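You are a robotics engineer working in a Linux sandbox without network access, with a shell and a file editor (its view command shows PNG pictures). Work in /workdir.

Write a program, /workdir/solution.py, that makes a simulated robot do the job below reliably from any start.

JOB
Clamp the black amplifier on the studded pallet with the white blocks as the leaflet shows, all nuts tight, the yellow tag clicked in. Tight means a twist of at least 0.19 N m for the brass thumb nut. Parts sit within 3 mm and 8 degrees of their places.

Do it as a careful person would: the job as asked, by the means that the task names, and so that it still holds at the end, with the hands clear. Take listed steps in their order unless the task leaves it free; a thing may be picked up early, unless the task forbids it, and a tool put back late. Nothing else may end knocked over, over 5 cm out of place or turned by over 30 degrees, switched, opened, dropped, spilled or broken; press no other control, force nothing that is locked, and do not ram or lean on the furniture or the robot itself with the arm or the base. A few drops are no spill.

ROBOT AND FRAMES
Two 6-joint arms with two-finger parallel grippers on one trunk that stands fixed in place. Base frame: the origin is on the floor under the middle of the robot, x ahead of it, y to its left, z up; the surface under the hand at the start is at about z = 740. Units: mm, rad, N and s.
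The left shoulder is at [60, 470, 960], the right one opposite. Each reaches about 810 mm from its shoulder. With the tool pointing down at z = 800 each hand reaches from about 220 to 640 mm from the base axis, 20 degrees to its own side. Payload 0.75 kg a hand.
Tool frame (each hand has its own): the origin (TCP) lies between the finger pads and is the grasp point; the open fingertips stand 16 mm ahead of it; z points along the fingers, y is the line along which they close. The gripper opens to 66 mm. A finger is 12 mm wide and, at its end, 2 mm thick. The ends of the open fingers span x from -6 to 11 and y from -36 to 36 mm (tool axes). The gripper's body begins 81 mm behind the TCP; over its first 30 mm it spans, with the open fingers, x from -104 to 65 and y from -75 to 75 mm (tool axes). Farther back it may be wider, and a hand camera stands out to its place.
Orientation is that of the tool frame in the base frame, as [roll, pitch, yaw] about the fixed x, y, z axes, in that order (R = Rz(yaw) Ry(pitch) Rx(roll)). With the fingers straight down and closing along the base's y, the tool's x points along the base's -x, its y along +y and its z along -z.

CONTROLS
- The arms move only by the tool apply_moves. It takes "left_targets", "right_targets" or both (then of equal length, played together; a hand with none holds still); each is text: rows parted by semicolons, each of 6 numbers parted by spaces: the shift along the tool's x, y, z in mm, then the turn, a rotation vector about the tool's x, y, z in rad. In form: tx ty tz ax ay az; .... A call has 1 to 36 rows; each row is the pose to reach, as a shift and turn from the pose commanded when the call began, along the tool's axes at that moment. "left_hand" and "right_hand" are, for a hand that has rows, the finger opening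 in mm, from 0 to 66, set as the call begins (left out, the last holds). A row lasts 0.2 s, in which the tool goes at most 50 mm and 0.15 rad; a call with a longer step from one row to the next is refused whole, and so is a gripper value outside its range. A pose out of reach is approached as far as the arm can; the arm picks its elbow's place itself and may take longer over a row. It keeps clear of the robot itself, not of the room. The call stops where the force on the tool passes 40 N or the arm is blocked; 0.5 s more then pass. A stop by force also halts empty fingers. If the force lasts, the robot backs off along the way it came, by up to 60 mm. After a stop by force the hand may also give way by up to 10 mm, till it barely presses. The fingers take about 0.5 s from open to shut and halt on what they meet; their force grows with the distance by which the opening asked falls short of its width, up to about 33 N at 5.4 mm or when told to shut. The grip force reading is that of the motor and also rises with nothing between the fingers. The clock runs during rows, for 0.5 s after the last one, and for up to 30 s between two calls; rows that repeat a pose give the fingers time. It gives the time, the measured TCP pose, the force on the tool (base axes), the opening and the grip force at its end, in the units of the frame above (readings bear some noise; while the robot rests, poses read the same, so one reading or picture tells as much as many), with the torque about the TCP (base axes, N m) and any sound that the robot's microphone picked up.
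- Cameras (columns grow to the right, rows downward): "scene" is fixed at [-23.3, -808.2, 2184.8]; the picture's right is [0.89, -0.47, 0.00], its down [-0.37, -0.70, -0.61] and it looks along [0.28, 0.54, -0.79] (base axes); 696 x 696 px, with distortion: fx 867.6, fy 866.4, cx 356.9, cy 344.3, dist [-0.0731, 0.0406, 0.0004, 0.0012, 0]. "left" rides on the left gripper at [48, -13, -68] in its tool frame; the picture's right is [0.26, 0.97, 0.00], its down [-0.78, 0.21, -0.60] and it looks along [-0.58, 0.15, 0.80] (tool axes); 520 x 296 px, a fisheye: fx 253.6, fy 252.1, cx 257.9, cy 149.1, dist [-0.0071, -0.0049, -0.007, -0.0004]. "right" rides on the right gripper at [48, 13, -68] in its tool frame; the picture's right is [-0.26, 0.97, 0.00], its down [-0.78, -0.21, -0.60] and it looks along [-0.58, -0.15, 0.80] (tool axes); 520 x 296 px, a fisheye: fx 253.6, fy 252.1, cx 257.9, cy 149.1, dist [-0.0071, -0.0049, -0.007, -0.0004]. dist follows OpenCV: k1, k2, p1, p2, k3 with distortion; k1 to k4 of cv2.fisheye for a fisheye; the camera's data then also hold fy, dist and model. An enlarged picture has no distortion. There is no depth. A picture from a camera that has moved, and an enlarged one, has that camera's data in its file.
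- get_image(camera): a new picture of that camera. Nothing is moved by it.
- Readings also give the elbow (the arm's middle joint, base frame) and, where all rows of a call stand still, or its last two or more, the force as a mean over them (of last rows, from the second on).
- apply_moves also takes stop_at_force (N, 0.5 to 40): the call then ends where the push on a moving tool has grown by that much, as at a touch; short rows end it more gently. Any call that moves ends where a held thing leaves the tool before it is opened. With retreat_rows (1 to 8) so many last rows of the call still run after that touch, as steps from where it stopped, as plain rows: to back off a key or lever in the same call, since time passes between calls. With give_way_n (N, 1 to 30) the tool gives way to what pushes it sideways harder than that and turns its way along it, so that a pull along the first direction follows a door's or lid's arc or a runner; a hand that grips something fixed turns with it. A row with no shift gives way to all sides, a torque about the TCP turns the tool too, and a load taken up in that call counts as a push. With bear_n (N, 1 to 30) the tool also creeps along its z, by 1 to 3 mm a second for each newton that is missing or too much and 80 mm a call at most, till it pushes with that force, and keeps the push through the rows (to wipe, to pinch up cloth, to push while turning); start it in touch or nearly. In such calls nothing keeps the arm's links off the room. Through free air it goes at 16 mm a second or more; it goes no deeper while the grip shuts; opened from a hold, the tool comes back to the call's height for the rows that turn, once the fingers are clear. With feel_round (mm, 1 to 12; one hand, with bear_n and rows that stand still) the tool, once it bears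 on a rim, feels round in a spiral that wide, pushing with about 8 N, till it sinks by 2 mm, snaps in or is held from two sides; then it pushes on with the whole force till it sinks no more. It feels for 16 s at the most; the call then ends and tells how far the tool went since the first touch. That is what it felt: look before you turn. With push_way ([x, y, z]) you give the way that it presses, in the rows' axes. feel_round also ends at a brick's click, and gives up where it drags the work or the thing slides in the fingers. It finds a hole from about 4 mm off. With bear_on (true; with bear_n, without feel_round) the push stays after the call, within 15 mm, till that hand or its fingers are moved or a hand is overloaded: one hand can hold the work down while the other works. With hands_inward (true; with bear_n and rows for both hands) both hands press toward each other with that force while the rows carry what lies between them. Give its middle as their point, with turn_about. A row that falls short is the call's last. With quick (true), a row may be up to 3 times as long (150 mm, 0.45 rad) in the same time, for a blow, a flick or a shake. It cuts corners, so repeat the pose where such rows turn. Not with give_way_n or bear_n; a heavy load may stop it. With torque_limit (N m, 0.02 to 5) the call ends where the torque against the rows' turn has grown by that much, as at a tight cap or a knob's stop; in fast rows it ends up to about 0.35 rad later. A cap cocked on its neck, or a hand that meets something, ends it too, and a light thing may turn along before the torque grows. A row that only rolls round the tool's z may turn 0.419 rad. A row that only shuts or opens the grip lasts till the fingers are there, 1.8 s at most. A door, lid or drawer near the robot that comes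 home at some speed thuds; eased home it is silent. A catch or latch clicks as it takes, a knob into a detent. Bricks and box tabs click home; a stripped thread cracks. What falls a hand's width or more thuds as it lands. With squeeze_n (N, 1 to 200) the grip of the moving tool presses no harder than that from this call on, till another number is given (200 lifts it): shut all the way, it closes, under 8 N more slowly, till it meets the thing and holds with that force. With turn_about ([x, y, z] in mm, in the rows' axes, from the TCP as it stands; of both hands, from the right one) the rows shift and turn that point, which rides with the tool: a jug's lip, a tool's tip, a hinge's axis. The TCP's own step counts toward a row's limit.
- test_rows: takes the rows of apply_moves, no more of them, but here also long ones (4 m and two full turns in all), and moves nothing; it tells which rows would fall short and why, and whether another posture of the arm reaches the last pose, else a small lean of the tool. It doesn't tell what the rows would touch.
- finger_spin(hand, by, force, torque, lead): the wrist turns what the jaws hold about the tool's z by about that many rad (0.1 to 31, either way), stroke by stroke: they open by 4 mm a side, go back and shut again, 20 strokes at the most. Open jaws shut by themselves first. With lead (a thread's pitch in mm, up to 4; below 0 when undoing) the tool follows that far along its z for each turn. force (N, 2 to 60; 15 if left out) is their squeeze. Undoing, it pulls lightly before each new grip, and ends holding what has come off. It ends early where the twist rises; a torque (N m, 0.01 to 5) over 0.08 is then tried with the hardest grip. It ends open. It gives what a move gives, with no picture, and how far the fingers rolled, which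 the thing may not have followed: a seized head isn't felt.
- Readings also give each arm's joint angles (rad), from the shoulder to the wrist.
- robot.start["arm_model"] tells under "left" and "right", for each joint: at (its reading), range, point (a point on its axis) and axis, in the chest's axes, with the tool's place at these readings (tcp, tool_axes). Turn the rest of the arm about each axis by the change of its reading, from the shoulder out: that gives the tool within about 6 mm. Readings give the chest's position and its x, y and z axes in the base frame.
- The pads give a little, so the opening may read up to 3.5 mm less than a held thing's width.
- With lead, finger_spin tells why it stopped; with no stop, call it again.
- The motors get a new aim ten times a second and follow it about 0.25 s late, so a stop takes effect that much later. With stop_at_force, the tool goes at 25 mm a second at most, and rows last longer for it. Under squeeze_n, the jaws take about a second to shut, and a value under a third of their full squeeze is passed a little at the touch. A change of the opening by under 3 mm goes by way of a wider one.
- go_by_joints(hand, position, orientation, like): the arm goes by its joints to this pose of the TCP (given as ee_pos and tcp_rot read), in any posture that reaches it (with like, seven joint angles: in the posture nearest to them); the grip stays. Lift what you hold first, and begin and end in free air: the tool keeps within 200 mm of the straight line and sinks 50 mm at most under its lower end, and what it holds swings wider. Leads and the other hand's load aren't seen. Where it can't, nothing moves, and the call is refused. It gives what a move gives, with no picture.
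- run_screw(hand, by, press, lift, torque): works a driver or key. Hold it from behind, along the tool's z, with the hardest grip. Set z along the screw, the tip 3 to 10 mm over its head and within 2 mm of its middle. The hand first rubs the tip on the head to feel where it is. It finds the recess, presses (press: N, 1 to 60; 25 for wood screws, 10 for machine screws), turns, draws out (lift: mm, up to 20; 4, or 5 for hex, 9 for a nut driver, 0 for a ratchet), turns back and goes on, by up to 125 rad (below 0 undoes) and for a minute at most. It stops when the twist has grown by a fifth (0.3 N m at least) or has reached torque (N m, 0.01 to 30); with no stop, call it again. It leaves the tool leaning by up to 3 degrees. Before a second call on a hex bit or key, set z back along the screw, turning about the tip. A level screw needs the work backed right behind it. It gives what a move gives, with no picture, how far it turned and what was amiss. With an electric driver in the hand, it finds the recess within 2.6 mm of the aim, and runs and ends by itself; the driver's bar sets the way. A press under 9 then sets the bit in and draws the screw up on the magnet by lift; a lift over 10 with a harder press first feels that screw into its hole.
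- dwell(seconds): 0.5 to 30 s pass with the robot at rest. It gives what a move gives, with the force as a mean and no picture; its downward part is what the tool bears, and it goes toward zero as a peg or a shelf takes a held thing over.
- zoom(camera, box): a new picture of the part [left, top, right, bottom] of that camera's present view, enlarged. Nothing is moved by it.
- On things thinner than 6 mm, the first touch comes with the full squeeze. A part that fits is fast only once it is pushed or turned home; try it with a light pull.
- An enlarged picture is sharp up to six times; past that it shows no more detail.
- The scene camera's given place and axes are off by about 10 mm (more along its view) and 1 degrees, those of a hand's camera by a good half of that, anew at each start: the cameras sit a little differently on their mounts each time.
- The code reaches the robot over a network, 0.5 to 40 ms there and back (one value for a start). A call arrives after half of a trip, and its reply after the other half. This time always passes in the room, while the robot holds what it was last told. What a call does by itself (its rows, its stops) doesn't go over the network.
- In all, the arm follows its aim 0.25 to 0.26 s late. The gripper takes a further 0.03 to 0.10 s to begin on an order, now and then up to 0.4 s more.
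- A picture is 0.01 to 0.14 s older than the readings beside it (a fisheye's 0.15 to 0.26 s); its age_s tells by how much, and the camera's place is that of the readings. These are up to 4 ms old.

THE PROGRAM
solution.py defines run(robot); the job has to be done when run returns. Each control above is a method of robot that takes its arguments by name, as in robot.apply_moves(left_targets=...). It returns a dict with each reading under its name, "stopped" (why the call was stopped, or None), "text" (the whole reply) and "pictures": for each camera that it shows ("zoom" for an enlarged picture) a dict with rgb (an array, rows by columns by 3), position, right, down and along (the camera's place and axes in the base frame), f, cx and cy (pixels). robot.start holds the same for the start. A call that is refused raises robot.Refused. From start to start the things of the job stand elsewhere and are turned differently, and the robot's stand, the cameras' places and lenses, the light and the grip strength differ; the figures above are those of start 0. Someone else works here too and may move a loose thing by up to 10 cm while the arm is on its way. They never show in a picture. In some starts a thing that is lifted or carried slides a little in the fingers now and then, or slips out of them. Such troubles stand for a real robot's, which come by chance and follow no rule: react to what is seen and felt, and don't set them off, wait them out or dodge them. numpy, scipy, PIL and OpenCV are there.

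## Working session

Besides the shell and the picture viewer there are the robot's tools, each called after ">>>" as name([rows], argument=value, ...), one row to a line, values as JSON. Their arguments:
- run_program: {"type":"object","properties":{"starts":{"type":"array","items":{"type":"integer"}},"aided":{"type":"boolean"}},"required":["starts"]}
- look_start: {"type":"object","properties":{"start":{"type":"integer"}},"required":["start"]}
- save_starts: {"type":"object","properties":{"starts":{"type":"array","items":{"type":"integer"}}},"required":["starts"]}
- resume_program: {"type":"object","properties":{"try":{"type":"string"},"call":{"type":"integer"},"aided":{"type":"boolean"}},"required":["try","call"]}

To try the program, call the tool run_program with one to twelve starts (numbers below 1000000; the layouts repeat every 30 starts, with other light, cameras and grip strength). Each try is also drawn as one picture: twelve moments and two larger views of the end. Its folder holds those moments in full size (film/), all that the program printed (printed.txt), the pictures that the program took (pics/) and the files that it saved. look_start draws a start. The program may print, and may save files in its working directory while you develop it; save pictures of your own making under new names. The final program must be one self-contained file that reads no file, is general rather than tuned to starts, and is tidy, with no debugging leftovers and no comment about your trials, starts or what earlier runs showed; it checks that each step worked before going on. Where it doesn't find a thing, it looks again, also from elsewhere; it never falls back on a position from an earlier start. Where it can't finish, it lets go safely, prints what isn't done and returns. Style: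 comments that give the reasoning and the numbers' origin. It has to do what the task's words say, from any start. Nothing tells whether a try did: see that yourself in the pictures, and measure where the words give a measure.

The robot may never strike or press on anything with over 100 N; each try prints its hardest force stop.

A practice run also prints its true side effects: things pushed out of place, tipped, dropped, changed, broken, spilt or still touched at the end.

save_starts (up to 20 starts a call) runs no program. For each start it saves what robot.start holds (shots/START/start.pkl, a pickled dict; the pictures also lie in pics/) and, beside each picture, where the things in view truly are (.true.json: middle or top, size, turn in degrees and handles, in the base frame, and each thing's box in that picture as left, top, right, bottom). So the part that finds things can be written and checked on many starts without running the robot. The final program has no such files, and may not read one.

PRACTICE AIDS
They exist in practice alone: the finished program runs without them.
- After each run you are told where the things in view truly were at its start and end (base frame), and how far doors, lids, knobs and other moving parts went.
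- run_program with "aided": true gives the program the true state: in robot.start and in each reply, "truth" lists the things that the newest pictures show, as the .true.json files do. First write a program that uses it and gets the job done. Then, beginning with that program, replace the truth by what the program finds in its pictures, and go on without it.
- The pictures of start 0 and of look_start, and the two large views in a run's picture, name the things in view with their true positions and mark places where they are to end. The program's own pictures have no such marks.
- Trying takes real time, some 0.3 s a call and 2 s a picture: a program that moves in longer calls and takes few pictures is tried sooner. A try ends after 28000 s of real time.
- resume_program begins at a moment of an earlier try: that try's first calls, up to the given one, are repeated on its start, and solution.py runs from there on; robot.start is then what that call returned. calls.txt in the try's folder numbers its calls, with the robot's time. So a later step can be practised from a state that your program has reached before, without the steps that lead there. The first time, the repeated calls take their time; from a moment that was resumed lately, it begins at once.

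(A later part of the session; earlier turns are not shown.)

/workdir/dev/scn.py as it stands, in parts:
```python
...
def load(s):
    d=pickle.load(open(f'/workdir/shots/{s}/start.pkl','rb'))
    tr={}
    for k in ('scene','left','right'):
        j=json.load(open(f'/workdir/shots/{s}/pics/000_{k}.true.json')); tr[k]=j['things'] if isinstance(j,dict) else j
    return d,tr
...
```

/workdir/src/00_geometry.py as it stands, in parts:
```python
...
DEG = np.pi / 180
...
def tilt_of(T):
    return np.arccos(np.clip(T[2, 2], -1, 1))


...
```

>>> run_program(starts=[222,223,224,225,226,227,228,229,230,231,232,233])

```text
start 222: the program ran to its end; ended at 1673 s after 863 calls; force stops 0; side effects: none; picture: runs/038_start222/film.png
truly, at the start (base frame, mm): studded pallet middle [364.0, 98.0, 762.0], turned 95.0 degrees; blue rest middle [321.0, 326.0, 749.0], turned 169.0 degrees; blue rest middle [594.0, 66.0, 749.0], turned -174.0 degrees; black amplifier middle [514.0, 330.0, 754.0], turned 173.0 degrees; white clamp block middle [533.0, -356.0, 749.0], turned -51.0 degrees; white clamp block middle [308.0, -325.0, 749.0], turned 73.0 degrees; white clamp block middle [571.0, -127.0, 749.0], turned -103.0 degrees; white clamp block middle [469.0, -164.0, 749.0], turned -110.0 degrees; brass thumb nut middle [484.0, -288.0, 754.0], turned 132.0 degrees; brass thumb nut middle [451.0, -235.0, 754.0], turned 147.0 degrees; brass thumb nut middle [315.0, -239.0, 754.0], turned -20.0 degrees; brass thumb nut middle [544.0, -248.0, 754.0], turned -142.0 degrees; yellow code tag middle [669.0, 255.0, 748.0], turned 43.0 degrees
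truly, at the end (base frame, mm): studded pallet middle [353.0, 114.0, 762.0], turned 93.0 degrees; blue rest middle [357.0, 40.0, 761.0], turned -87.0 degrees; blue rest middle [349.0, 176.0, 761.0], turned 93.0 degrees; black amplifier middle [354.0, 107.0, 775.0], turned 93.0 degrees; white clamp block middle [399.0, 68.0, 761.0], turned 93.0 degrees; white clamp block middle [395.0, 152.0, 761.0], turned 93.0 degrees; white clamp block middle [308.0, 147.0, 761.0], turned -87.0 degrees; white clamp block middle [313.0, 64.0, 761.0], turned -87.0 degrees; brass thumb nut middle [400.0, 152.0, 784.0], turned 66.0 degrees; brass thumb nut middle [405.0, 68.0, 784.0], turned 142.0 degrees; brass thumb nut middle [307.0, 63.0, 784.0], turned -26.0 degrees; brass thumb nut middle [302.0, 147.0, 784.0], turned -146.0 degrees; yellow code tag middle [425.0, 220.0, 760.0], turned 18.0 degrees; box of nitrile gloves middle [621.0, -570.0, 1064.0], turned -90.0 degrees
Trouble: a thumb nut isn't where it was
Done.

start 223: the program ran to its end; ended at 1726 s after 925 calls; force stops 0; side effects: none; picture: runs/038_start223/film.png
truly, at the start (base frame, mm): studded pallet middle [511.0, -9.0, 762.0], turned 83.0 degrees; blue rest middle [310.0, 322.0, 749.0], turned -160.0 degrees; blue rest middle [317.0, 147.0, 749.0], turned -13.0 degrees; black amplifier middle [493.0, 275.0, 754.0], turned 154.0 degrees; white clamp block middle [304.0, -126.0, 749.0], turned -11.0 degrees; white clamp block middle [344.0, -334.0, 749.0], turned -17.0 degrees; white clamp block middle [553.0, -338.0, 749.0], turned -179.0 degrees; white clamp block middle [371.0, -265.0, 749.0], turned 46.0 degrees; brass thumb nut middle [471.0, -218.0, 754.0], turned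 -14.0 degrees; brass thumb nut middle [561.0, -290.0, 754.0], turned 62.0 degrees; brass thumb nut middle [503.0, -276.0, 754.0], turned -6.0 degrees; brass thumb nut middle [560.0, -224.0, 754.0], turned 46.0 degrees; yellow code tag middle [677.0, 252.0, 748.0], turned 31.0 degrees
truly, at the end (base frame, mm): studded pallet middle [489.0, 10.0, 762.0], turned 88.0 degrees; blue rest middle [486.0, -65.0, 761.0], turned -92.0 degrees; blue rest middle [491.0, 71.0, 761.0], turned 88.0 degrees; black amplifier middle [488.0, 3.0, 775.0], turned 88.0 degrees; white clamp block middle [443.0, -37.0, 761.0], turned -92.0 degrees; white clamp block middle [534.0, 43.0, 761.0], turned 87.0 degrees; white clamp block middle [446.0, 47.0, 761.0], turned -92.0 degrees; white clamp block middle [530.0, -41.0, 761.0], turned 88.0 degrees; brass thumb nut middle [536.0, -41.0, 784.0], turned -6.0 degrees; brass thumb nut middle [441.0, 47.0, 784.0], turned 82.0 degrees; brass thumb nut middle [539.0, 43.0, 784.0], turned 17.0 degrees; brass thumb nut middle [437.0, -36.0, 784.0], turned 10.0 degrees; yellow code tag middle [571.0, 108.0, 760.0], turned 30.0 degrees
Done.

start 224: the program ran to its end; ended at 1519 s after 775 calls; force stops 0; side effects: none; picture: runs/038_start224/film.png
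truly, at the start (base frame, mm): studded pallet middle [414.0, -64.0, 762.0], turned -88.0 degrees; blue rest middle [491.0, 128.0, 749.0], turned -92.0 degrees; blue rest middle [353.0, 208.0, 749.0], turned -21.0 degrees; black amplifier middle [674.0, 179.0, 754.0], turned -173.0 degrees; white clamp block middle [573.0, -429.0, 749.0], turned -158.0 degrees; white clamp block middle [401.0, -426.0, 749.0], turned -99.0 degrees; white clamp block middle [656.0, -164.0, 749.0], turned 109.0 degrees; white clamp block middle [378.0, -337.0, 749.0], turned 101.0 degrees; brass thumb nut middle [486.0, -365.0, 754.0], turned 108.0 degrees; brass thumb nut middle [391.0, -260.0, 754.0], turned -113.0 degrees; brass thumb nut middle [544.0, -339.0, 754.0], turned -154.0 degrees; brass thumb nut middle [630.0, -17.0, 754.0], turned 3.0 degrees; yellow code tag middle [387.0, 126.0, 748.0], turned 19.0 degrees; leaflet middle [806.0, -187.0, 873.0], turned -95.0 degrees
truly, at the end (base frame, mm): studded pallet middle [369.0, -106.0, 762.0], turned -88.0 degrees; blue rest middle [371.0, -167.0, 761.0], turned -88.0 degrees; blue rest middle [367.0, -31.0, 761.0], turned 92.0 degrees; black amplifier middle [369.0, -99.0, 775.0], turned -88.0 degrees; white clamp block middle [411.0, -56.0, 761.0], turned 91.0 degrees; white clamp block middle [327.0, -142.0, 761.0], turned -88.0 degrees; white clamp block middle [325.0, -59.0, 761.0], turned -88.0 degrees; white clamp block middle [414.0, -139.0, 761.0], turned 92.0 degrees; brass thumb nut middle [420.0, -140.0, 784.0], turned 115.0 degrees; brass thumb nut middle [321.0, -143.0, 784.0], turned -90.0 degrees; brass thumb nut middle [319.0, -59.0, 784.0], turned -127.0 degrees; brass thumb nut middle [627.0, -10.0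, 750.0], turned 13.0 degrees; yellow code tag middle [387.0, 126.0, 748.0], turned 19.0 degrees
Trouble: a white block isn't where it was
Trouble: the right arm was stopped: stopped in row 8 (right hand): the held thing left the tool; the commanded pose is now the measured one
Trouble: no grasp gets at a thumb nut where it lay
Trouble: no grasp gets at a thumb nut where it lay
Trouble: no grasp gets at a thumb nut where it lay
Trouble: no grasp gets at a thumb nut where it lay
Trouble: no grasp gets at a thumb nut where it lay
Trouble: no grasp gets at a thumb nut where it lay
Trouble: no grasp gets at a thumb nut where it lay
Not done: fitting a thumb nut, fitting a yellow tag, sliding the pallet back

start 225: the program ran to its end; ended at 1495 s after 773 calls; force stops 0; side effects: none; picture: runs/038_start225/film.png
truly, at the start (base frame, mm): studded pallet middle [430.0, -57.0, 762.0], turned -90.0 degrees; blue rest middle [330.0, 151.0, 749.0], turned -15.0 degrees; blue rest middle [543.0, 223.0, 749.0], turned 150.0 degrees; black amplifier middle [434.0, 215.0, 754.0], turned -106.0 degrees; white clamp block middle [368.0, -364.0, 749.0], turned 176.0 degrees; white clamp block middle [525.0, -249.0, 749.0], turned -42.0 degrees; white clamp block middle [415.0, -293.0, 749.0], turned -110.0 degrees; white clamp block middle [523.0, -352.0, 749.0], turned 133.0 degrees; brass thumb nut middle [608.0, -22.0, 754.0], turned 176.0 degrees; brass thumb nut middle [692.0, -344.0, 754.0], turned -29.0 degrees; brass thumb nut middle [305.0, -307.0, 754.0], turned 1.0 degrees; brass thumb nut middle [357.0, -245.0, 754.0], turned 63.0 degrees; yellow code tag middle [613.0, -94.0, 748.0], turned 68.0 degrees
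truly, at the end (base frame, mm): studded pallet middle [414.0, -47.0, 762.0], turned -88.0 degrees; blue rest middle [412.0, 28.0, 761.0], turned 91.0 degrees; blue rest middle [416.0, -109.0, 761.0], turned -88.0 degrees; black amplifier middle [414.0, -40.0, 775.0], turned -89.0 degrees; white clamp block middle [456.0, 2.0, 761.0], turned 92.0 degrees; white clamp block middle [371.0, -84.0, 761.0], turned -88.0 degrees; white clamp block middle [369.0, 0.0, 761.0], turned -89.0 degrees; white clamp block middle [459.0, -81.0, 761.0], turned 91.0 degrees; brass thumb nut middle [366.0, -84.0, 784.0], turned 69.0 degrees; brass thumb nut middle [462.0, 3.0, 784.0], turned -16.0 degrees; brass thumb nut middle [464.0, -81.0, 784.0], turned -1.0 degrees; brass thumb nut middle [364.0, 0.0, 784.0], turned 79.0 degrees; yellow code tag middle [339.0, -151.0, 760.0], turned -95.0 degrees
Trouble: a blue rest isn't where it was
Done.

start 226: the program ran to its end; ended at 1859 s after 953 calls; force stops 0; side effects: none; picture: runs/038_start226/film.png
truly, at the start (base frame, mm): studded pallet middle [523.0, 12.0, 762.0], turned -89.0 degrees; blue rest middle [350.0, 220.0, 749.0], turned 178.0 degrees; blue rest middle [331.0, 58.0, 749.0], turned 132.0 degrees; black amplifier middle [459.0, 310.0, 754.0], turned 78.0 degrees; white clamp block middle [320.0, -123.0, 749.0], turned 116.0 degrees; white clamp block middle [567.0, -275.0, 749.0], turned -65.0 degrees; white clamp block middle [578.0, -198.0, 749.0], turned -13.0 degrees; white clamp block middle [642.0, -234.0, 749.0], turned 35.0 degrees; brass thumb nut middle [514.0, -251.0, 754.0], turned -130.0 degrees; brass thumb nut middle [480.0, -193.0, 754.0], turned -178.0 degrees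; brass thumb nut middle [292.0, -65.0, 754.0], turned -84.0 degrees; brass thumb nut middle [351.0, -254.0, 754.0], turned 25.0 degrees; yellow code tag middle [638.0, 330.0, 748.0], turned 119.0 degrees
truly, at the end (base frame, mm): studded pallet middle [504.0, -2.0, 762.0], turned -93.0 degrees; blue rest middle [509.0, 73.0, 761.0], turned 86.0 degrees; blue rest middle [501.0, -64.0, 761.0], turned -94.0 degrees; black amplifier middle [505.0, 4.0, 775.0], turned -94.0 degrees; white clamp block middle [546.0, -39.0, 761.0], turned 88.0 degrees; white clamp block middle [464.0, 49.0, 761.0], turned -93.0 degrees; white clamp block middle [458.0, -35.0, 761.0], turned -93.0 degrees; white clamp block middle [551.0, 44.0, 761.0], turned 87.0 degrees; brass thumb nut middle [556.0, 44.0, 784.0], turned -60.0 degrees; brass thumb nut middle [551.0, -40.0, 784.0], turned 174.0 degrees; brass thumb nut middle [453.0, -35.0, 784.0], turned -93.0 degrees; brass thumb nut middle [458.0, 49.0, 784.0], turned 17.0 degrees; yellow code tag middle [421.0, -99.0, 760.0], turned 40.0 degrees
Trouble: a black amplifier isn't where it was
Trouble: there is no room to put the white block down
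Done.

start 227: the program ran to its end; ended at 1508 s after 810 calls; force stops 0; side effects: none; picture: runs/038_start227/film.png
truly, at the start (base frame, mm): studded pallet middle [429.0, -59.0, 762.0], turned -87.0 degrees; blue rest middle [439.0, 152.0, 749.0], turned 4.0 degrees; blue rest middle [343.0, 161.0, 749.0], turned -3.0 degrees; black amplifier middle [538.0, 269.0, 754.0], turned -9.0 degrees; white clamp block middle [349.0, -271.0, 749.0], turned -89.0 degrees; white clamp block middle [410.0, -323.0, 749.0], turned 108.0 degrees; white clamp block middle [542.0, -306.0, 749.0], turned -135.0 degrees; white clamp block middle [475.0, -269.0, 749.0], turned -98.0 degrees; brass thumb nut middle [618.0, -294.0, 754.0], turned 142.0 degrees; brass thumb nut middle [630.0, -244.0, 754.0], turned 15.0 degrees; brass thumb nut middle [287.0, -357.0, 754.0], turned 172.0 degrees; brass thumb nut middle [482.0, -332.0, 754.0], turned -150.0 degrees; yellow code tag middle [509.0, 127.0, 748.0], turned -21.0 degrees
truly, at the end (base frame, mm): studded pallet middle [422.0, -61.0, 762.0], turned -88.0 degrees; blue rest middle [424.0, -122.0, 761.0], turned -88.0 degrees; blue rest middle [419.0, 13.0, 761.0], turned 92.0 degrees; black amplifier middle [422.0, -54.0, 775.0], turned -88.0 degrees; white clamp block middle [376.0, -15.0, 761.0], turned -88.0 degrees; white clamp block middle [466.0, -95.0, 761.0], turned 92.0 degrees; white clamp block middle [464.0, -11.0, 761.0], turned 92.0 degrees; white clamp block middle [380.0, -98.0, 761.0], turned -88.0 degrees; brass thumb nut middle [374.0, -99.0, 784.0], turned 152.0 degrees; brass thumb nut middle [469.0, -11.0, 784.0], turned 110.0 degrees; brass thumb nut middle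 [472.0, -95.0, 784.0], turned 170.0 degrees; yellow code tag middle [348.0, -166.0, 760.0], turned -122.0 degrees
Done.

start 228: the program ran to its end; ended at 1633 s after 821 calls; force stops 0; side effects: none; picture: runs/038_start228/film.png
truly, at the start (base frame, mm): studded pallet middle [368.0, 83.0, 762.0], turned -89.0 degrees; blue rest middle [397.0, 336.0, 749.0], turned 164.0 degrees; blue rest middle [287.0, 362.0, 749.0], turned 7.0 degrees; black amplifier middle [529.0, 382.0, 754.0], turned 156.0 degrees; white clamp block middle [600.0, -108.0, 749.0], turned -5.0 degrees; white clamp block middle [547.0, -248.0, 749.0], turned -143.0 degrees; white clamp block middle [389.0, -108.0, 749.0], turned -95.0 degrees; white clamp block middle [313.0, -170.0, 749.0], turned 124.0 degrees; brass thumb nut middle [480.0, -146.0, 754.0], turned -54.0 degrees; brass thumb nut middle [365.0, -231.0, 754.0], turned -94.0 degrees; brass thumb nut middle [537.0, -171.0, 754.0], turned 146.0 degrees; brass thumb nut middle [621.0, -185.0, 754.0], turned -40.0 degrees; yellow code tag middle [549.0, 203.0, 748.0], turned 88.0 degrees
truly, at the end (base frame, mm): studded pallet middle [361.0, 91.0, 762.0], turned -90.0 degrees; blue rest middle [361.0, 30.0, 761.0], turned -89.0 degrees; black amplifier middle [361.0, 98.0, 775.0], turned -90.0 degrees; white clamp block middle [404.0, 55.0, 761.0], turned 90.0 degrees; white clamp block middle [317.0, 139.0, 761.0], turned -89.0 degrees; white clamp block middle [318.0, 56.0, 761.0], turned -90.0 degrees; white clamp block middle [405.0, 140.0, 761.0], turned 90.0 degrees; brass thumb nut middle [410.0, 56.0, 784.0], turned -55.0 degrees; brass thumb nut middle [410.0, 140.0, 784.0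], turned -69.0 degrees; brass thumb nut middle [312.0, 55.0, 784.0], turned 157.0 degrees; brass thumb nut middle [311.0, 139.0, 784.0], turned 14.0 degrees; yellow code tag middle [283.0, -11.0, 760.0], turned -1.0 degrees; box of nitrile gloves middle [621.0, -470.0, 1064.0], turned -90.0 degrees
Trouble: the blue rest lies too badly in the fingers
Trouble: a yellow tag isn't where it was
Done.

start 229: the program ran to its end; ended at 1726 s after 884 calls; force stops 0; side effects: none; picture: runs/038_start229/film.png
truly, at the start (base frame, mm): studded pallet middle [386.0, -52.0, 762.0], turned -93.0 degrees; blue rest middle [294.0, 177.0, 749.0], turned 101.0 degrees; blue rest middle [585.0, 12.0, 749.0], turned 49.0 degrees; black amplifier middle [478.0, 226.0, 754.0], turned 74.0 degrees; white clamp block middle [568.0, -290.0, 749.0], turned 126.0 degrees; white clamp block middle [381.0, -251.0, 749.0], turned -166.0 degrees; white clamp block middle [404.0, -364.0, 749.0], turned 97.0 degrees; white clamp block middle [511.0, -383.0, 749.0], turned 39.0 degrees; brass thumb nut middle [652.0, -309.0, 754.0], turned -64.0 degrees; brass thumb nut middle [477.0, -325.0, 754.0], turned -166.0 degrees; brass thumb nut middle [385.0, -306.0, 754.0], turned 55.0 degrees; brass thumb nut middle [578.0, -160.0, 754.0], turned -111.0 degrees; yellow code tag middle [598.0, -87.0, 748.0], turned 161.0 degrees; box of nitrile gloves middle [621.0, -620.0, 1064.0], turned -90.0 degrees; leaflet middle [763.0, -33.0, 873.0], turned -84.0 degrees
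truly, at the end (base frame, mm): studded pallet middle [382.0, -57.0, 762.0], turned -92.0 degrees; blue rest middle [385.0, 18.0, 761.0], turned 88.0 degrees; blue rest middle [381.0, -118.0, 761.0], turned -91.0 degrees; black amplifier middle [383.0, -49.0, 775.0], turned -92.0 degrees; white clamp block middle [425.0, -93.0, 761.0], turned 88.0 degrees; white clamp block middle [428.0, -9.0, 761.0], turned 87.0 degrees; white clamp block middle [338.0, -90.0, 761.0], turned -92.0 degrees; white clamp block middle [341.0, -6.0, 761.0], turned -91.0 degrees; brass thumb nut middle [335.0, -7.0, 784.0], turned -46.0 degrees; brass thumb nut middle [332.0, -91.0, 784.0], turned -10.0 degrees; brass thumb nut middle [430.0, -94.0, 784.0], turned 48.0 degrees; brass thumb nut middle [433.0, -10.0, 784.0], turned -106.0 degrees; yellow code tag middle [301.0, -156.0, 760.0], turned -23.0 degrees
Trouble: a thumb nut isn't where it was
Done.

start 230: the program ran to its end; ended at 1585 s after 846 calls; force stops 0; side effects: none; picture: runs/038_start230/film.png
truly, at the start (base frame, mm): studded pallet middle [414.0, -3.0, 762.0], turned -86.0 degrees; blue rest middle [405.0, 239.0, 749.0], turned -112.0 degrees; blue rest middle [306.0, 249.0, 749.0], turned 27.0 degrees; black amplifier middle [572.0, 313.0, 754.0], turned -61.0 degrees; white clamp block middle [416.0, -209.0, 749.0], turned 153.0 degrees; white clamp block middle [484.0, -307.0, 749.0], turned 32.0 degrees; white clamp block middle [594.0, -205.0, 749.0], turned 23.0 degrees; white clamp block middle [363.0, -288.0, 749.0], turned 35.0 degrees; brass thumb nut middle [479.0, -238.0, 754.0], turned -36.0 degrees; brass thumb nut middle [307.0, -270.0, 754.0], turned -156.0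 degrees; brass thumb nut middle [614.0, -131.0, 754.0], turned -42.0 degrees; brass thumb nut middle [621.0, -332.0, 754.0], turned 17.0 degrees; yellow code tag middle [357.0, 342.0, 748.0], turned -56.0 degrees
truly, at the end (base frame, mm): studded pallet middle [398.0, -7.0, 762.0], turned -83.0 degrees; blue rest middle [406.0, -68.0, 761.0], turned -83.0 degrees; blue rest middle [390.0, 68.0, 761.0], turned 96.0 degrees; black amplifier middle [399.0, -1.0, 775.0], turned -83.0 degrees; white clamp block middle [446.0, -36.0, 761.0], turned 97.0 degrees; white clamp block middle [349.0, 37.0, 761.0], turned -83.0 degrees; white clamp block middle [436.0, 47.0, 761.0], turned 97.0 degrees; white clamp block middle [359.0, -46.0, 761.0], turned -83.0 degrees; brass thumb nut middle [354.0, -47.0, 784.0], turned -50.0 degrees; brass thumb nut middle [344.0, 36.0, 784.0], turned -124.0 degrees; brass thumb nut middle [442.0, 48.0, 784.0], turned -25.0 degrees; brass thumb nut middle [451.0, -36.0, 784.0], turned 36.0 degrees; yellow code tag middle [333.0, -116.0, 760.0], turned -83.0 degrees
Trouble: the left arm was stopped: stopped in row 9 (left hand): the held thing left the tool; the commanded pose is now the measured one
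Done.

start 231: the program ran to its end; ended at 1664 s after 858 calls; force stops 0; side effects: none; picture: runs/038_start231/film.png
truly, at the start (base frame, mm): studded pallet middle [397.0, 93.0, 762.0], turned -90.0 degrees; blue rest middle [376.0, 419.0, 749.0], turned -157.0 degrees; blue rest middle [318.0, 307.0, 749.0], turned -160.0 degrees; black amplifier middle [516.0, 337.0, 754.0], turned 171.0 degrees; white clamp block middle [341.0, -140.0, 749.0], turned -35.0 degrees; white clamp block middle [575.0, -193.0, 749.0], turned -47.0 degrees; white clamp block middle [440.0, -237.0, 749.0], turned 82.0 degrees; white clamp block middle [498.0, -139.0, 749.0], turned 116.0 degrees; brass thumb nut middle [495.0, -223.0, 754.0], turned -101.0 degrees; brass thumb nut middle [595.0, 52.0, 754.0], turned 29.0 degrees; brass thumb nut middle [603.0, -91.0, 754.0], turned -179.0 degrees; brass thumb nut middle [267.0, -200.0, 754.0], turned 158.0 degrees; yellow code tag middle [404.0, 275.0, 748.0], turned 75.0 degrees
truly, at the end (base frame, mm): studded pallet middle [392.0, 100.0, 762.0], turned -90.0 degrees; blue rest middle [392.0, 174.0, 761.0], turned 90.0 degrees; blue rest middle [393.0, 38.0, 761.0], turned -90.0 degrees; black amplifier middle [393.0, 106.0, 775.0], turned -90.0 degrees; white clamp block middle [349.0, 65.0, 761.0], turned -90.0 degrees; white clamp block middle [436.0, 149.0, 761.0], turned 90.0 degrees; white clamp block middle [436.0, 64.0, 761.0], turned 90.0 degrees; white clamp block middle [349.0, 148.0, 761.0], turned -89.0 degrees; brass thumb nut middle [441.0, 149.0, 784.0], turned -1.0 degrees; brass thumb nut middle [343.0, 149.0, 784.0], turned 24.0 degrees; brass thumb nut middle [441.0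, 65.0, 784.0], turned -178.0 degrees; brass thumb nut middle [343.0, 65.0, 784.0], turned 67.0 degrees; yellow code tag middle [314.0, -2.0, 760.0], turned 45.0 degrees; box of nitrile gloves middle [621.0, -470.0, 1064.0], turned -90.0 degrees
Done.

start 232: the program ran to its end; ended at 1737 s after 913 calls; force stops 0; side effects: none; picture: runs/038_start232/film.png
truly, at the start (base frame, mm): studded pallet middle [488.0, 32.0, 762.0], turned -178.0 degrees; blue rest middle [324.0, 368.0, 749.0], turned 127.0 degrees; blue rest middle [370.0, 279.0, 749.0], turned -38.0 degrees; black amplifier middle [533.0, 269.0, 754.0], turned -152.0 degrees; white clamp block middle [297.0, -150.0, 749.0], turned -76.0 degrees; white clamp block middle [332.0, -213.0, 749.0], turned -42.0 degrees; white clamp block middle [431.0, -184.0, 749.0], turned -90.0 degrees; white clamp block middle [304.0, -44.0, 749.0], turned -86.0 degrees; brass thumb nut middle [439.0, -243.0, 754.0], turned -98.0 degrees; brass thumb nut middle [572.0, -149.0, 754.0], turned -107.0 degrees; brass thumb nut middle [364.0, -270.0, 754.0], turned -2.0 degrees; brass thumb nut middle [489.0, -210.0, 754.0], turned -21.0 degrees; yellow code tag middle [679.0, 272.0, 748.0], turned 136.0 degrees; leaflet middle [809.0, -56.0, 873.0], turned -84.0 degrees
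truly, at the end (base frame, mm): studded pallet middle [466.0, 14.0, 762.0], turned 174.0 degrees; blue rest middle [540.0, 6.0, 761.0], turned -6.0 degrees; blue rest middle [404.0, 20.0, 761.0], turned 174.0 degrees; black amplifier middle [473.0, 14.0, 775.0], turned 174.0 degrees; white clamp block middle [426.0, -26.0, 761.0], turned -6.0 degrees; white clamp block middle [509.0, -34.0, 761.0], turned -6.0 degrees; white clamp block middle [435.0, 61.0, 761.0], turned 174.0 degrees; white clamp block middle [519.0, 53.0, 761.0], turned 174.0 degrees; brass thumb nut middle [426.0, -32.0, 784.0], turned -98.0 degrees; brass thumb nut middle [435.0, 66.0, 784.0], turned -104.0 degrees; brass thumb nut middle [519.0, 58.0, 784.0], turned 4.0 degrees; brass thumb nut middle [509.0, -40.0, 784.0], turned -31.0 degrees; yellow code tag middle [373.0, 102.0, 760.0], turned -111.0 degrees
Trouble: a black amplifier isn't where it was
Trouble: the white block doesn't go into its place
Done.

start 233: the program ran to its end; ended at 1634 s after 871 calls; force stops 1, the hardest at 40 N; side effects: none; picture: runs/038_start233/film.png
truly, at the start (base frame, mm): studded pallet middle [435.0, -53.0, 762.0], turned -89.0 degrees; blue rest middle [372.0, 235.0, 749.0], turned -30.0 degrees; blue rest middle [579.0, 155.0, 749.0], turned -155.0 degrees; black amplifier middle [477.0, 223.0, 754.0], turned 99.0 degrees; white clamp block middle [474.0, -285.0, 749.0], turned -128.0 degrees; white clamp block middle [401.0, -315.0, 749.0], turned -120.0 degrees; white clamp block middle [648.0, -264.0, 749.0], turned 123.0 degrees; white clamp block middle [679.0, -351.0, 749.0], turned -119.0 degrees; brass thumb nut middle [456.0, -363.0, 754.0],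 turned 135.0 degrees; brass thumb nut middle [557.0, -332.0, 754.0], turned -26.0 degrees; brass thumb nut middle [623.0, 30.0, 754.0], turned 66.0 degrees; brass thumb nut middle [645.0, -196.0, 754.0], turned -68.0 degrees; yellow code tag middle [333.0, 157.0, 748.0], turned -84.0 degrees; box of nitrile gloves middle [671.0, -620.0, 1064.0], turned -90.0 degrees
truly, at the end (base frame, mm): studded pallet middle [418.0, -38.0, 762.0], turned -88.0 degrees; blue rest middle [416.0, 37.0, 761.0], turned 92.0 degrees; blue rest middle [420.0, -99.0, 761.0], turned -88.0 degrees; black amplifier middle [418.0, -32.0, 775.0], turned -88.0 degrees; white clamp block middle [463.0, -72.0, 761.0], turned 91.0 degrees; white clamp block middle [375.0, -74.0, 761.0], turned -88.0 degrees; white clamp block middle [460.0, 12.0, 761.0], turned 92.0 degrees; white clamp block middle [373.0, 10.0, 761.0], turned -88.0 degrees; brass thumb nut middle [367.0, 9.0, 784.0], turned 116.0 degrees; brass thumb nut middle [370.0, -75.0, 784.0], turned 2.0 degrees; brass thumb nut middle [466.0, 12.0, 784.0], turned 149.0 degrees; brass thumb nut middle [468.0, -72.0, 784.0], turned -71.0 degrees; yellow code tag middle [343.0, -141.0, 760.0], turned 68.0 degrees
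Trouble: the left arm was stopped: stopped in row 3 (left hand): the force on the tool passed its limit at 40 N (the readings are from after the stop); the commanded pose is now the measured one
Trouble: the tag hasn't clicked in
Done.
```

```bash
cd /workdir; cp solution.py dev/final_038.py; tail -75 runs/038_start224/calls.txt | tr '\n' ';'; echo; ls runs/038_start224/pics | grep png | tail -32 | tr '\n' ' '; echo; tail -75 runs/038_start233/calls.txt | tr '\n' ';'; echo; ls runs/038_start233/pics | grep png | tail -18 | tr '\n' ' '
```

```text
701 1357.4 s zoom;702 1367.4 s apply_moves;703 1367.5 s get_image;704 1369.3 s apply_moves;705 1371.5 s apply_moves;706 1372.6 s apply_moves;707 1374.2 s apply_moves;708 1377.8 s apply_moves;709 1379.8 s apply_moves;710 1380.8 s apply_moves;711 1382.3 s apply_moves;712 1383.5 s apply_moves;713 1385.2 s apply_moves;714 1391.3 s apply_moves;715 1391.3 s get_image;716 1391.5 s zoom;717 1400.0 s apply_moves;718 1400.1 s get_image;719 1401.9 s apply_moves;720 1404.1 s apply_moves;721 1405.2 s apply_moves;722 1406.4 s apply_moves;723 1407.9 s apply_moves;724 1411.3 s apply_moves;725 1413.2 s apply_moves;726 1414.2 s apply_moves;727 1415.8 s apply_moves;728 1416.9 s apply_moves;729 1418.7 s apply_moves;730 1422.7 s apply_moves;731 1422.8 s get_image;732 1422.9 s zoom;733 1432.0 s apply_moves;734 1432.1 s get_image;735 1433.8 s apply_moves;736 1436.0 s apply_moves;737 1437.1 s apply_moves;738 1438.7 s apply_moves;739 1442.2 s apply_moves;740 1444.2 s apply_moves;741 1445.2 s apply_moves;742 1446.7 s apply_moves;743 1447.9 s apply_moves;744 1449.6 s apply_moves;745 1453.5 s apply_moves;746 1453.5 s get_image;747 1453.7 s zoom;748 1462.0 s apply_moves;749 1462.0 s get_image;750 1463.7 s apply_moves;751 1465.9 s apply_moves;752 1467.0 s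 apply_moves;753 1468.6 s apply_moves;754 1472.0 s apply_moves;755 1473.9 s apply_moves;756 1474.9 s apply_moves;757 1476.4 s apply_moves;758 1477.6 s apply_moves;759 1479.3 s apply_moves;760 1483.2 s apply_moves;761 1483.3 s get_image;762 1483.4 s zoom;763 1495.3 s apply_moves;764 1495.3 s get_image;765 1498.1 s apply_moves;766 1500.3 s apply_moves;767 1501.4 s apply_moves;768 1503.0 s apply_moves;769 1506.5 s apply_moves;770 1508.5 s apply_moves;771 1509.5 s apply_moves;772 1511.0 s apply_moves;773 1512.2 s apply_moves;774 1513.9 s apply_moves;775 1519.5 s apply_moves;
630_right.png 639_right.png 647_right.png 655_right.png 662_right.png 672_right.png 681_right.png 688_right.png 698_right.png 712_right.png 715_right.png 726_right.png 727_zoom.png 729_right.png 742_right.png 743_zoom.png 745_right.png 758_right.png 759_zoom.png 761_right.png 773_right.png 774_zoom.png 776_right.png 790_right.png 791_zoom.png 793_right.png 805_right.png 806_zoom.png 808_right.png 820_right.png 821_zoom.png 824_right.png 
797 1519.6 s get_image;798 1521.2 s apply_moves;799 1522.3 s apply_moves;800 1523.5 s apply_moves;801 1524.6 s apply_moves;802 1525.8 s apply_moves;803 1528.1 s apply_moves;804 1529.1 s apply_moves;805 1530.6 s apply_moves;806 1531.8 s apply_moves;807 1533.5 s apply_moves;808 1535.0 s apply_moves;809 1536.8 s apply_moves;810 1537.9 s apply_moves;811 1539.1 s apply_moves;812 1540.2 s apply_moves;813 1541.2 s apply_moves;814 1542.2 s apply_moves;815 1543.7 s apply_moves;816 1544.9 s apply_moves;817 1546.6 s apply_moves;818 1547.5 s go_by_joints;819 1555.3 s apply_moves;820 1556.5 s apply_moves;821 1561.7 s apply_moves;822 1561.7 s get_image;823 1563.7 s apply_moves;824 1564.9 s apply_moves;825 1566.0 s apply_moves;826 1566.0 s get_image;827 1568.0 s apply_moves;828 1569.1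 s apply_moves;829 1570.4 s apply_moves;830 1571.5 s apply_moves;831 1573.0 s apply_moves;832 1574.6 s apply_moves;833 1577.0 s apply_moves;834 1577.0 s get_image;835 1578.7 s apply_moves;836 1579.8 s apply_moves;837 1581.0 s apply_moves;838 1582.1 s apply_moves;839 1583.3 s apply_moves;840 1585.2 s apply_moves;841 1586.2 s apply_moves;842 1587.5 s apply_moves;843 1588.8 s apply_moves;844 1590.5 s apply_moves;845 1592.0 s apply_moves;846 1593.6 s apply_moves;847 1594.7 s apply_moves;848 1595.9 s apply_moves;849 1597.0 s apply_moves;850 1598.2 s apply_moves;851 1599.7 s apply_moves;852 1600.9 s apply_moves;853 1601.8 s apply_moves;854 1603.1 s apply_moves;855 1604.4 s apply_moves;856 1606.1 s apply_moves;857 1607.7 s apply_moves;858 1607.8 s get_image;859 1612.5 s apply_moves;860 1612.5 s get_image;861 1614.0 s apply_moves;862 1615.8 s apply_moves;863 1616.9 s apply_moves;864 1618.5 s apply_moves;865 1622.2 s apply_moves;866 1623.2 s apply_moves;867 1625.2 s apply_moves;868 1626.3 s apply_moves;869 1628.0 s apply_moves;870 1628.1 s get_image;871 1633.7 s apply_moves;
770_left.png 778_left.png 785_left.png 792_left.png 801_left.png 808_left.png 816_left.png 823_left.png 834_left.png 848_left.png 850_left.png 858_left.png 883_right.png 887_right.png 895_right.png 920_right.png 922_right.png 932_right.png 
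```

```bash
cd /workdir; sed -n 655,703p runs/038_start224/calls.txt | tr '\n' ';'; python - <<'E'
from PIL import Image
import json
n=['681_right','688_right','698_right','712_right','715_right','727_zoom','729_right','745_right','808_right','824_right']
W=Image.new('RGB',(1040,296*5))
for i,k in enumerate(n):
    im=Image.open(f'runs/038_start224/pics/{k}.png'); im.thumbnail((520,296))
    W.paste(im,((i%2)*520,(i//2)*296))
    d=json.load(open(f'runs/038_start224/pics/{k}.json')); print(k,d['position'],d['along'])
W.save('dev/a.png')
E
```

```text
655 1264.8 s apply_moves;656 1264.8 s get_image;657 1267.3 s apply_moves;658 1268.5 s apply_moves;659 1268.5 s get_image;660 1270.5 s apply_moves;661 1271.6 s apply_moves;662 1272.7 s apply_moves;663 1274.3 s apply_moves;664 1275.8 s apply_moves;665 1278.1 s apply_moves;666 1279.4 s apply_moves;667 1280.2 s go_by_joints;668 1284.7 s apply_moves;669 1284.7 s get_image;670 1284.9 s zoom;671 1295.4 s apply_moves;672 1295.5 s get_image;673 1299.0 s apply_moves;674 1301.1 s apply_moves;675 1302.3 s apply_moves;676 1303.4 s apply_moves;677 1304.8 s apply_moves;678 1308.3 s apply_moves;679 1310.3 s apply_moves;680 1311.2 s apply_moves;681 1312.8 s apply_moves;682 1313.9 s apply_moves;683 1315.7 s apply_moves;684 1321.7 s apply_moves;685 1321.8 s get_image;686 1322.0 s zoom;687 1332.2 s apply_moves;688 1332.2 s get_image;689 1335.5 s apply_moves;690 1337.7 s apply_moves;691 1338.8 s apply_moves;692 1340.4 s apply_moves;693 1343.8 s apply_moves;694 1345.7 s apply_moves;695 1346.7 s apply_moves;696 1348.2 s apply_moves;697 1349.4 s apply_moves;698 1351.1 s apply_moves;699 1357.1 s apply_moves;700 1357.2 s get_image;701 1357.4 s zoom;702 1367.4 s apply_moves;703 1367.5 s get_image;681_right [368.3, -134.4, 876.3] [-0.5871, -0.0424, -0.8084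]
688_right [367.6, -134.7, 877.2] [-0.5808, -0.0357, -0.8132]
698_right [270.3, -148.9, 873.1] [0.5979, 0.1115, -0.7937]
712_right [524.7, -95.8, 831.8] [0.8203, 0.5516, -0.1512]
715_right [543.9, -80.4, 810.1] [0.8193, 0.5535, -0.1492]
727_zoom [437.0, -115.7, 932.2] [0.7142, 0.3878, -0.5827]
729_right [532.2, -35.2, 868.2] [0.7389, -0.1578, -0.6551]
745_right [532.8, -34.0, 872.5] [0.7472, -0.1523, -0.6469]
808_right [520.7, -78.1, 829.2] [0.8746, 0.4673, -0.1287]
824_right [520.6, -80.8, 828.1] [0.8762, 0.464, -0.1301]
```

View /workdir/dev/a.png

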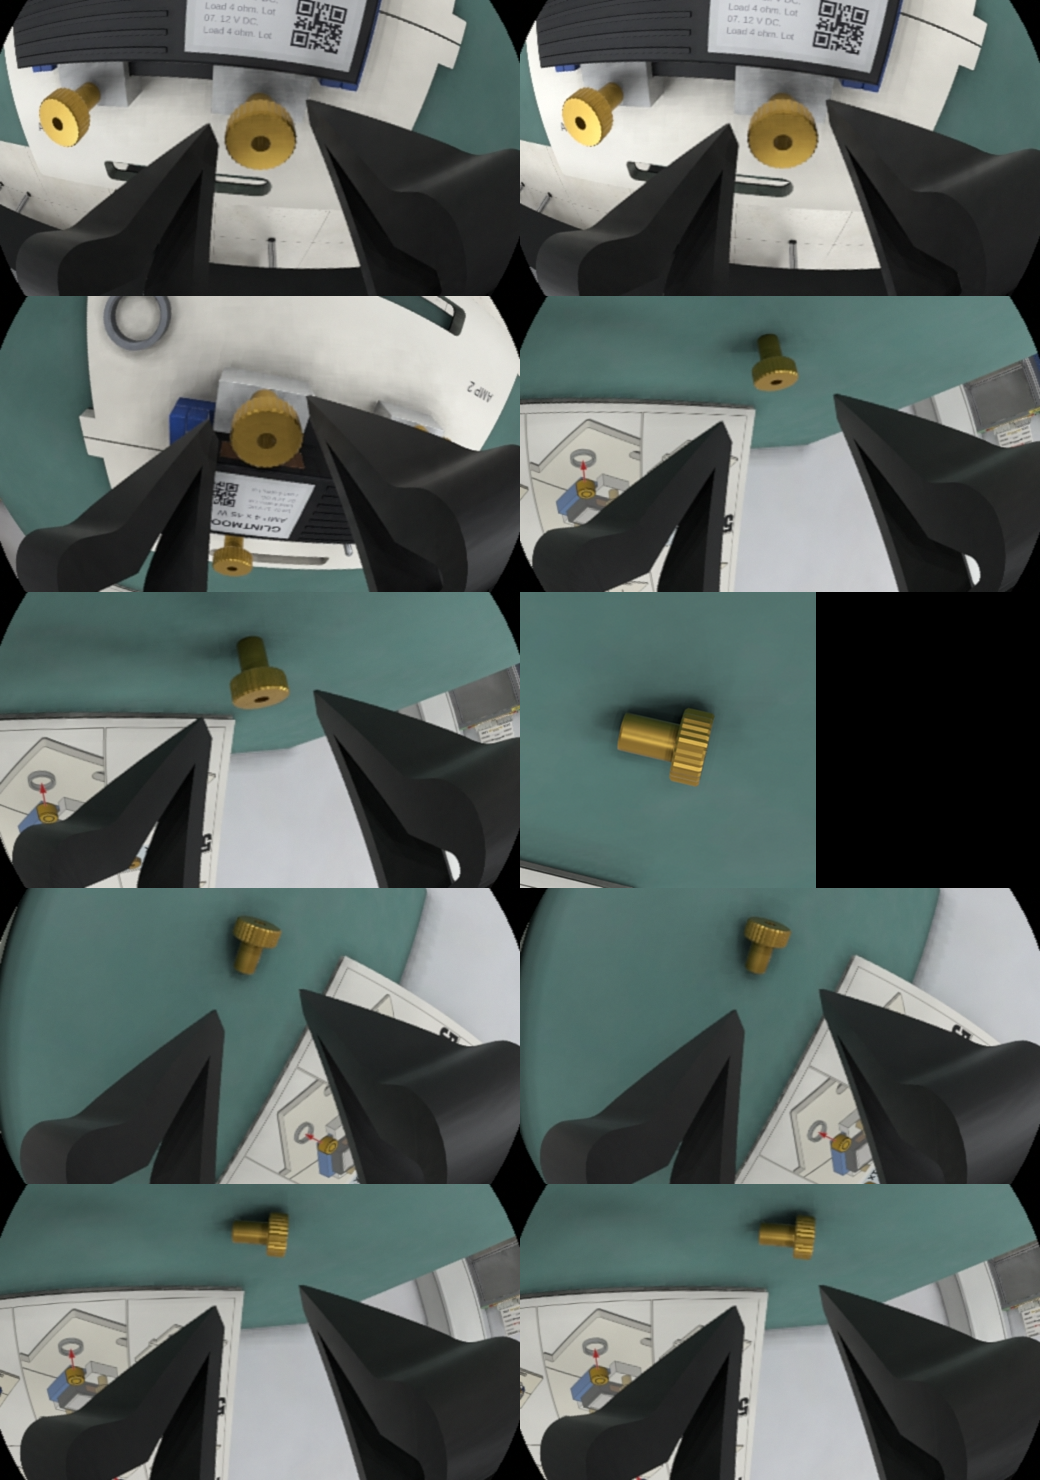

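```bash
cd /workdir/dev; cat > /tmp/d.py <<'E'
from an import *
rows=[]
for d in sorted(glob.glob('/workdir/runs/02[3-9]*')+glob.glob('/workdir/runs/03[2]*')):
    try: L=pickle.load(open(d+'/log.pkl','rb'))
    except Exception: continue
    cur=None
    for l in L:
        if l[0]=='step':
            if cur: rows.append(cur)
            cur=None
        if l[0]=='move': cur=dict(run=d[-12:],kind=l[1].split()[-1],lean=round(180-tilt_of(l[3]@l[4])/DEG),tilt=round(tilt_of(l[3])/DEG),notes=[],w=[],tr='')
        if cur and l[0]=='play':
            w=l[5][l[1]+'_gripper_width']
            if w<cur['w'][-1]-3 if cur['w'] else True: cur['w'].append(w)
            if 'left the tool' in l[5]['text']: cur['tr']='SLIP '+l[5]['stopped'][:18]
        if cur and l[0]=='note' and l[1]=='load': cur['notes'].append(l[3])
for r in rows:
    if r['tr'] or (r['kind'] in('nut','tag') and r['lean']>=44): print(r['run'],r['kind'],r['lean'],r['tilt'],r['w'][-1:],r['notes'][:1],r['tr'])
print(len(rows),sum(r['kind']=='nut' for r in rows))
E
PYTHONPATH=.:$PYTHONPATH timeout 560 python /tmp/d.py; cd ..; python - <<'E'
from PIL import Image
import json
n=['850_left','858_left','883_right','887_right','895_right','920_right']
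W=Image.new('RGB',(1040,296*3))
for i,k in enumerate(n):
    im=Image.open(f'runs/038_start233/pics/{k}.png'); im.thumbnail((520,296))
    W.paste(im,((i%2)*520,(i//2)*296))
    d=json.load(open(f'runs/038_start233/pics/{k}.json')); print(k,d['position'],d['along'])
W.save('dev/a.png')
E
```

```text
027_start101 nut 45 0 [23.7] [[-2, -1, 0, 0, 1, 0]] 
027_start102 nut 0 0 [0.0] [] SLIP stopped in row 14 
027_start102 nut 50 73 [23.3] [[1, 1, -2, 1, -2, -1]] 
027_start115 rest 0 0 [0.0] [] SLIP stopped in row 5 (
/027_start96 nut 52 0 [40.0] [] 
/027_start96 nut 52 0 [23.0] [[2, -1, 0, 0, 1, -1]] 
/027_start99 nut 45 0 [40.1] [] 
/027_start99 nut 52 0 [23.8] [[-2, 0, 1, -1, -1, 0]] 
028_start120 rest 0 0 [0.0] [] SLIP stopped in row 1 (
028_start127 nut 45 0 [23.8] [[-1, 0, 0, 0, 0, 0]] 
028_start128 nut 52 0 [23.7] [[1, -2, -1, -1, 1, -1]] 
029_start151 rest 0 0 [0.0] [] SLIP stopped in row 2 (
029_start151 rest 15 0 [0.1] [] SLIP stopped in row 1 (
029_start151 nut 0 0 [0.0] [] SLIP stopped in row 1 (
029_start151 nut 52 180 [28.0] [] 
029_start151 nut 52 180 [11.8] [[-1, 1, 0, 0, 1, 1]] 
029_start151 nut 50 73 [23.4] [[1, -2, 1, 0, -2, 0]] 
029_start158 rest 0 0 [0.0] [] SLIP stopped in row 5 (
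029_start158 nut 30 0 [0.0] [] SLIP stopped in row 3 (
029_start158 nut 45 0 [23.7] [[-1, -1, 0, -1, 0, 0]] 
029_start158 nut 50 73 [39.9] [] 
029_start158 nut 50 73 [40.0] [] 
029_start158 nut 52 180 [11.5] [[1, -1, -2, -4, -2, 0]] 
029_start165 amplifier 8 0 [0.0] [] SLIP stopped in row 18 
029_start170 nut 52 180 [11.7] [[-1, -1, -1, 0, 1, 0]] 
032_start210 amplifier 8 0 [0.0] [] SLIP stopped in row 5 (
032_start216 nut 45 0 [40.1] [] 
032_start216 nut 45 0 [24.0] [[0, -1, -1, -1, 0, 0]] 
703 203
850_left [309.5, 168.1, 862.6] [0.1939, -0.4139, -0.8895]
858_left [309.4, -150.7, 891.5] [-0.0962, 0.261, -0.9605]
883_right [265.2, -161.0, 896.5] [0.4218, 0.4251, -0.8009]
887_right [267.3, -159.0, 867.6] [0.4224, 0.4223, -0.802]
895_right [266.2, -158.7, 861.9] [0.4228, 0.424, -0.8009]
920_right [266.5, -158.6, 898.2] [0.4122, 0.4294, -0.8036]
```

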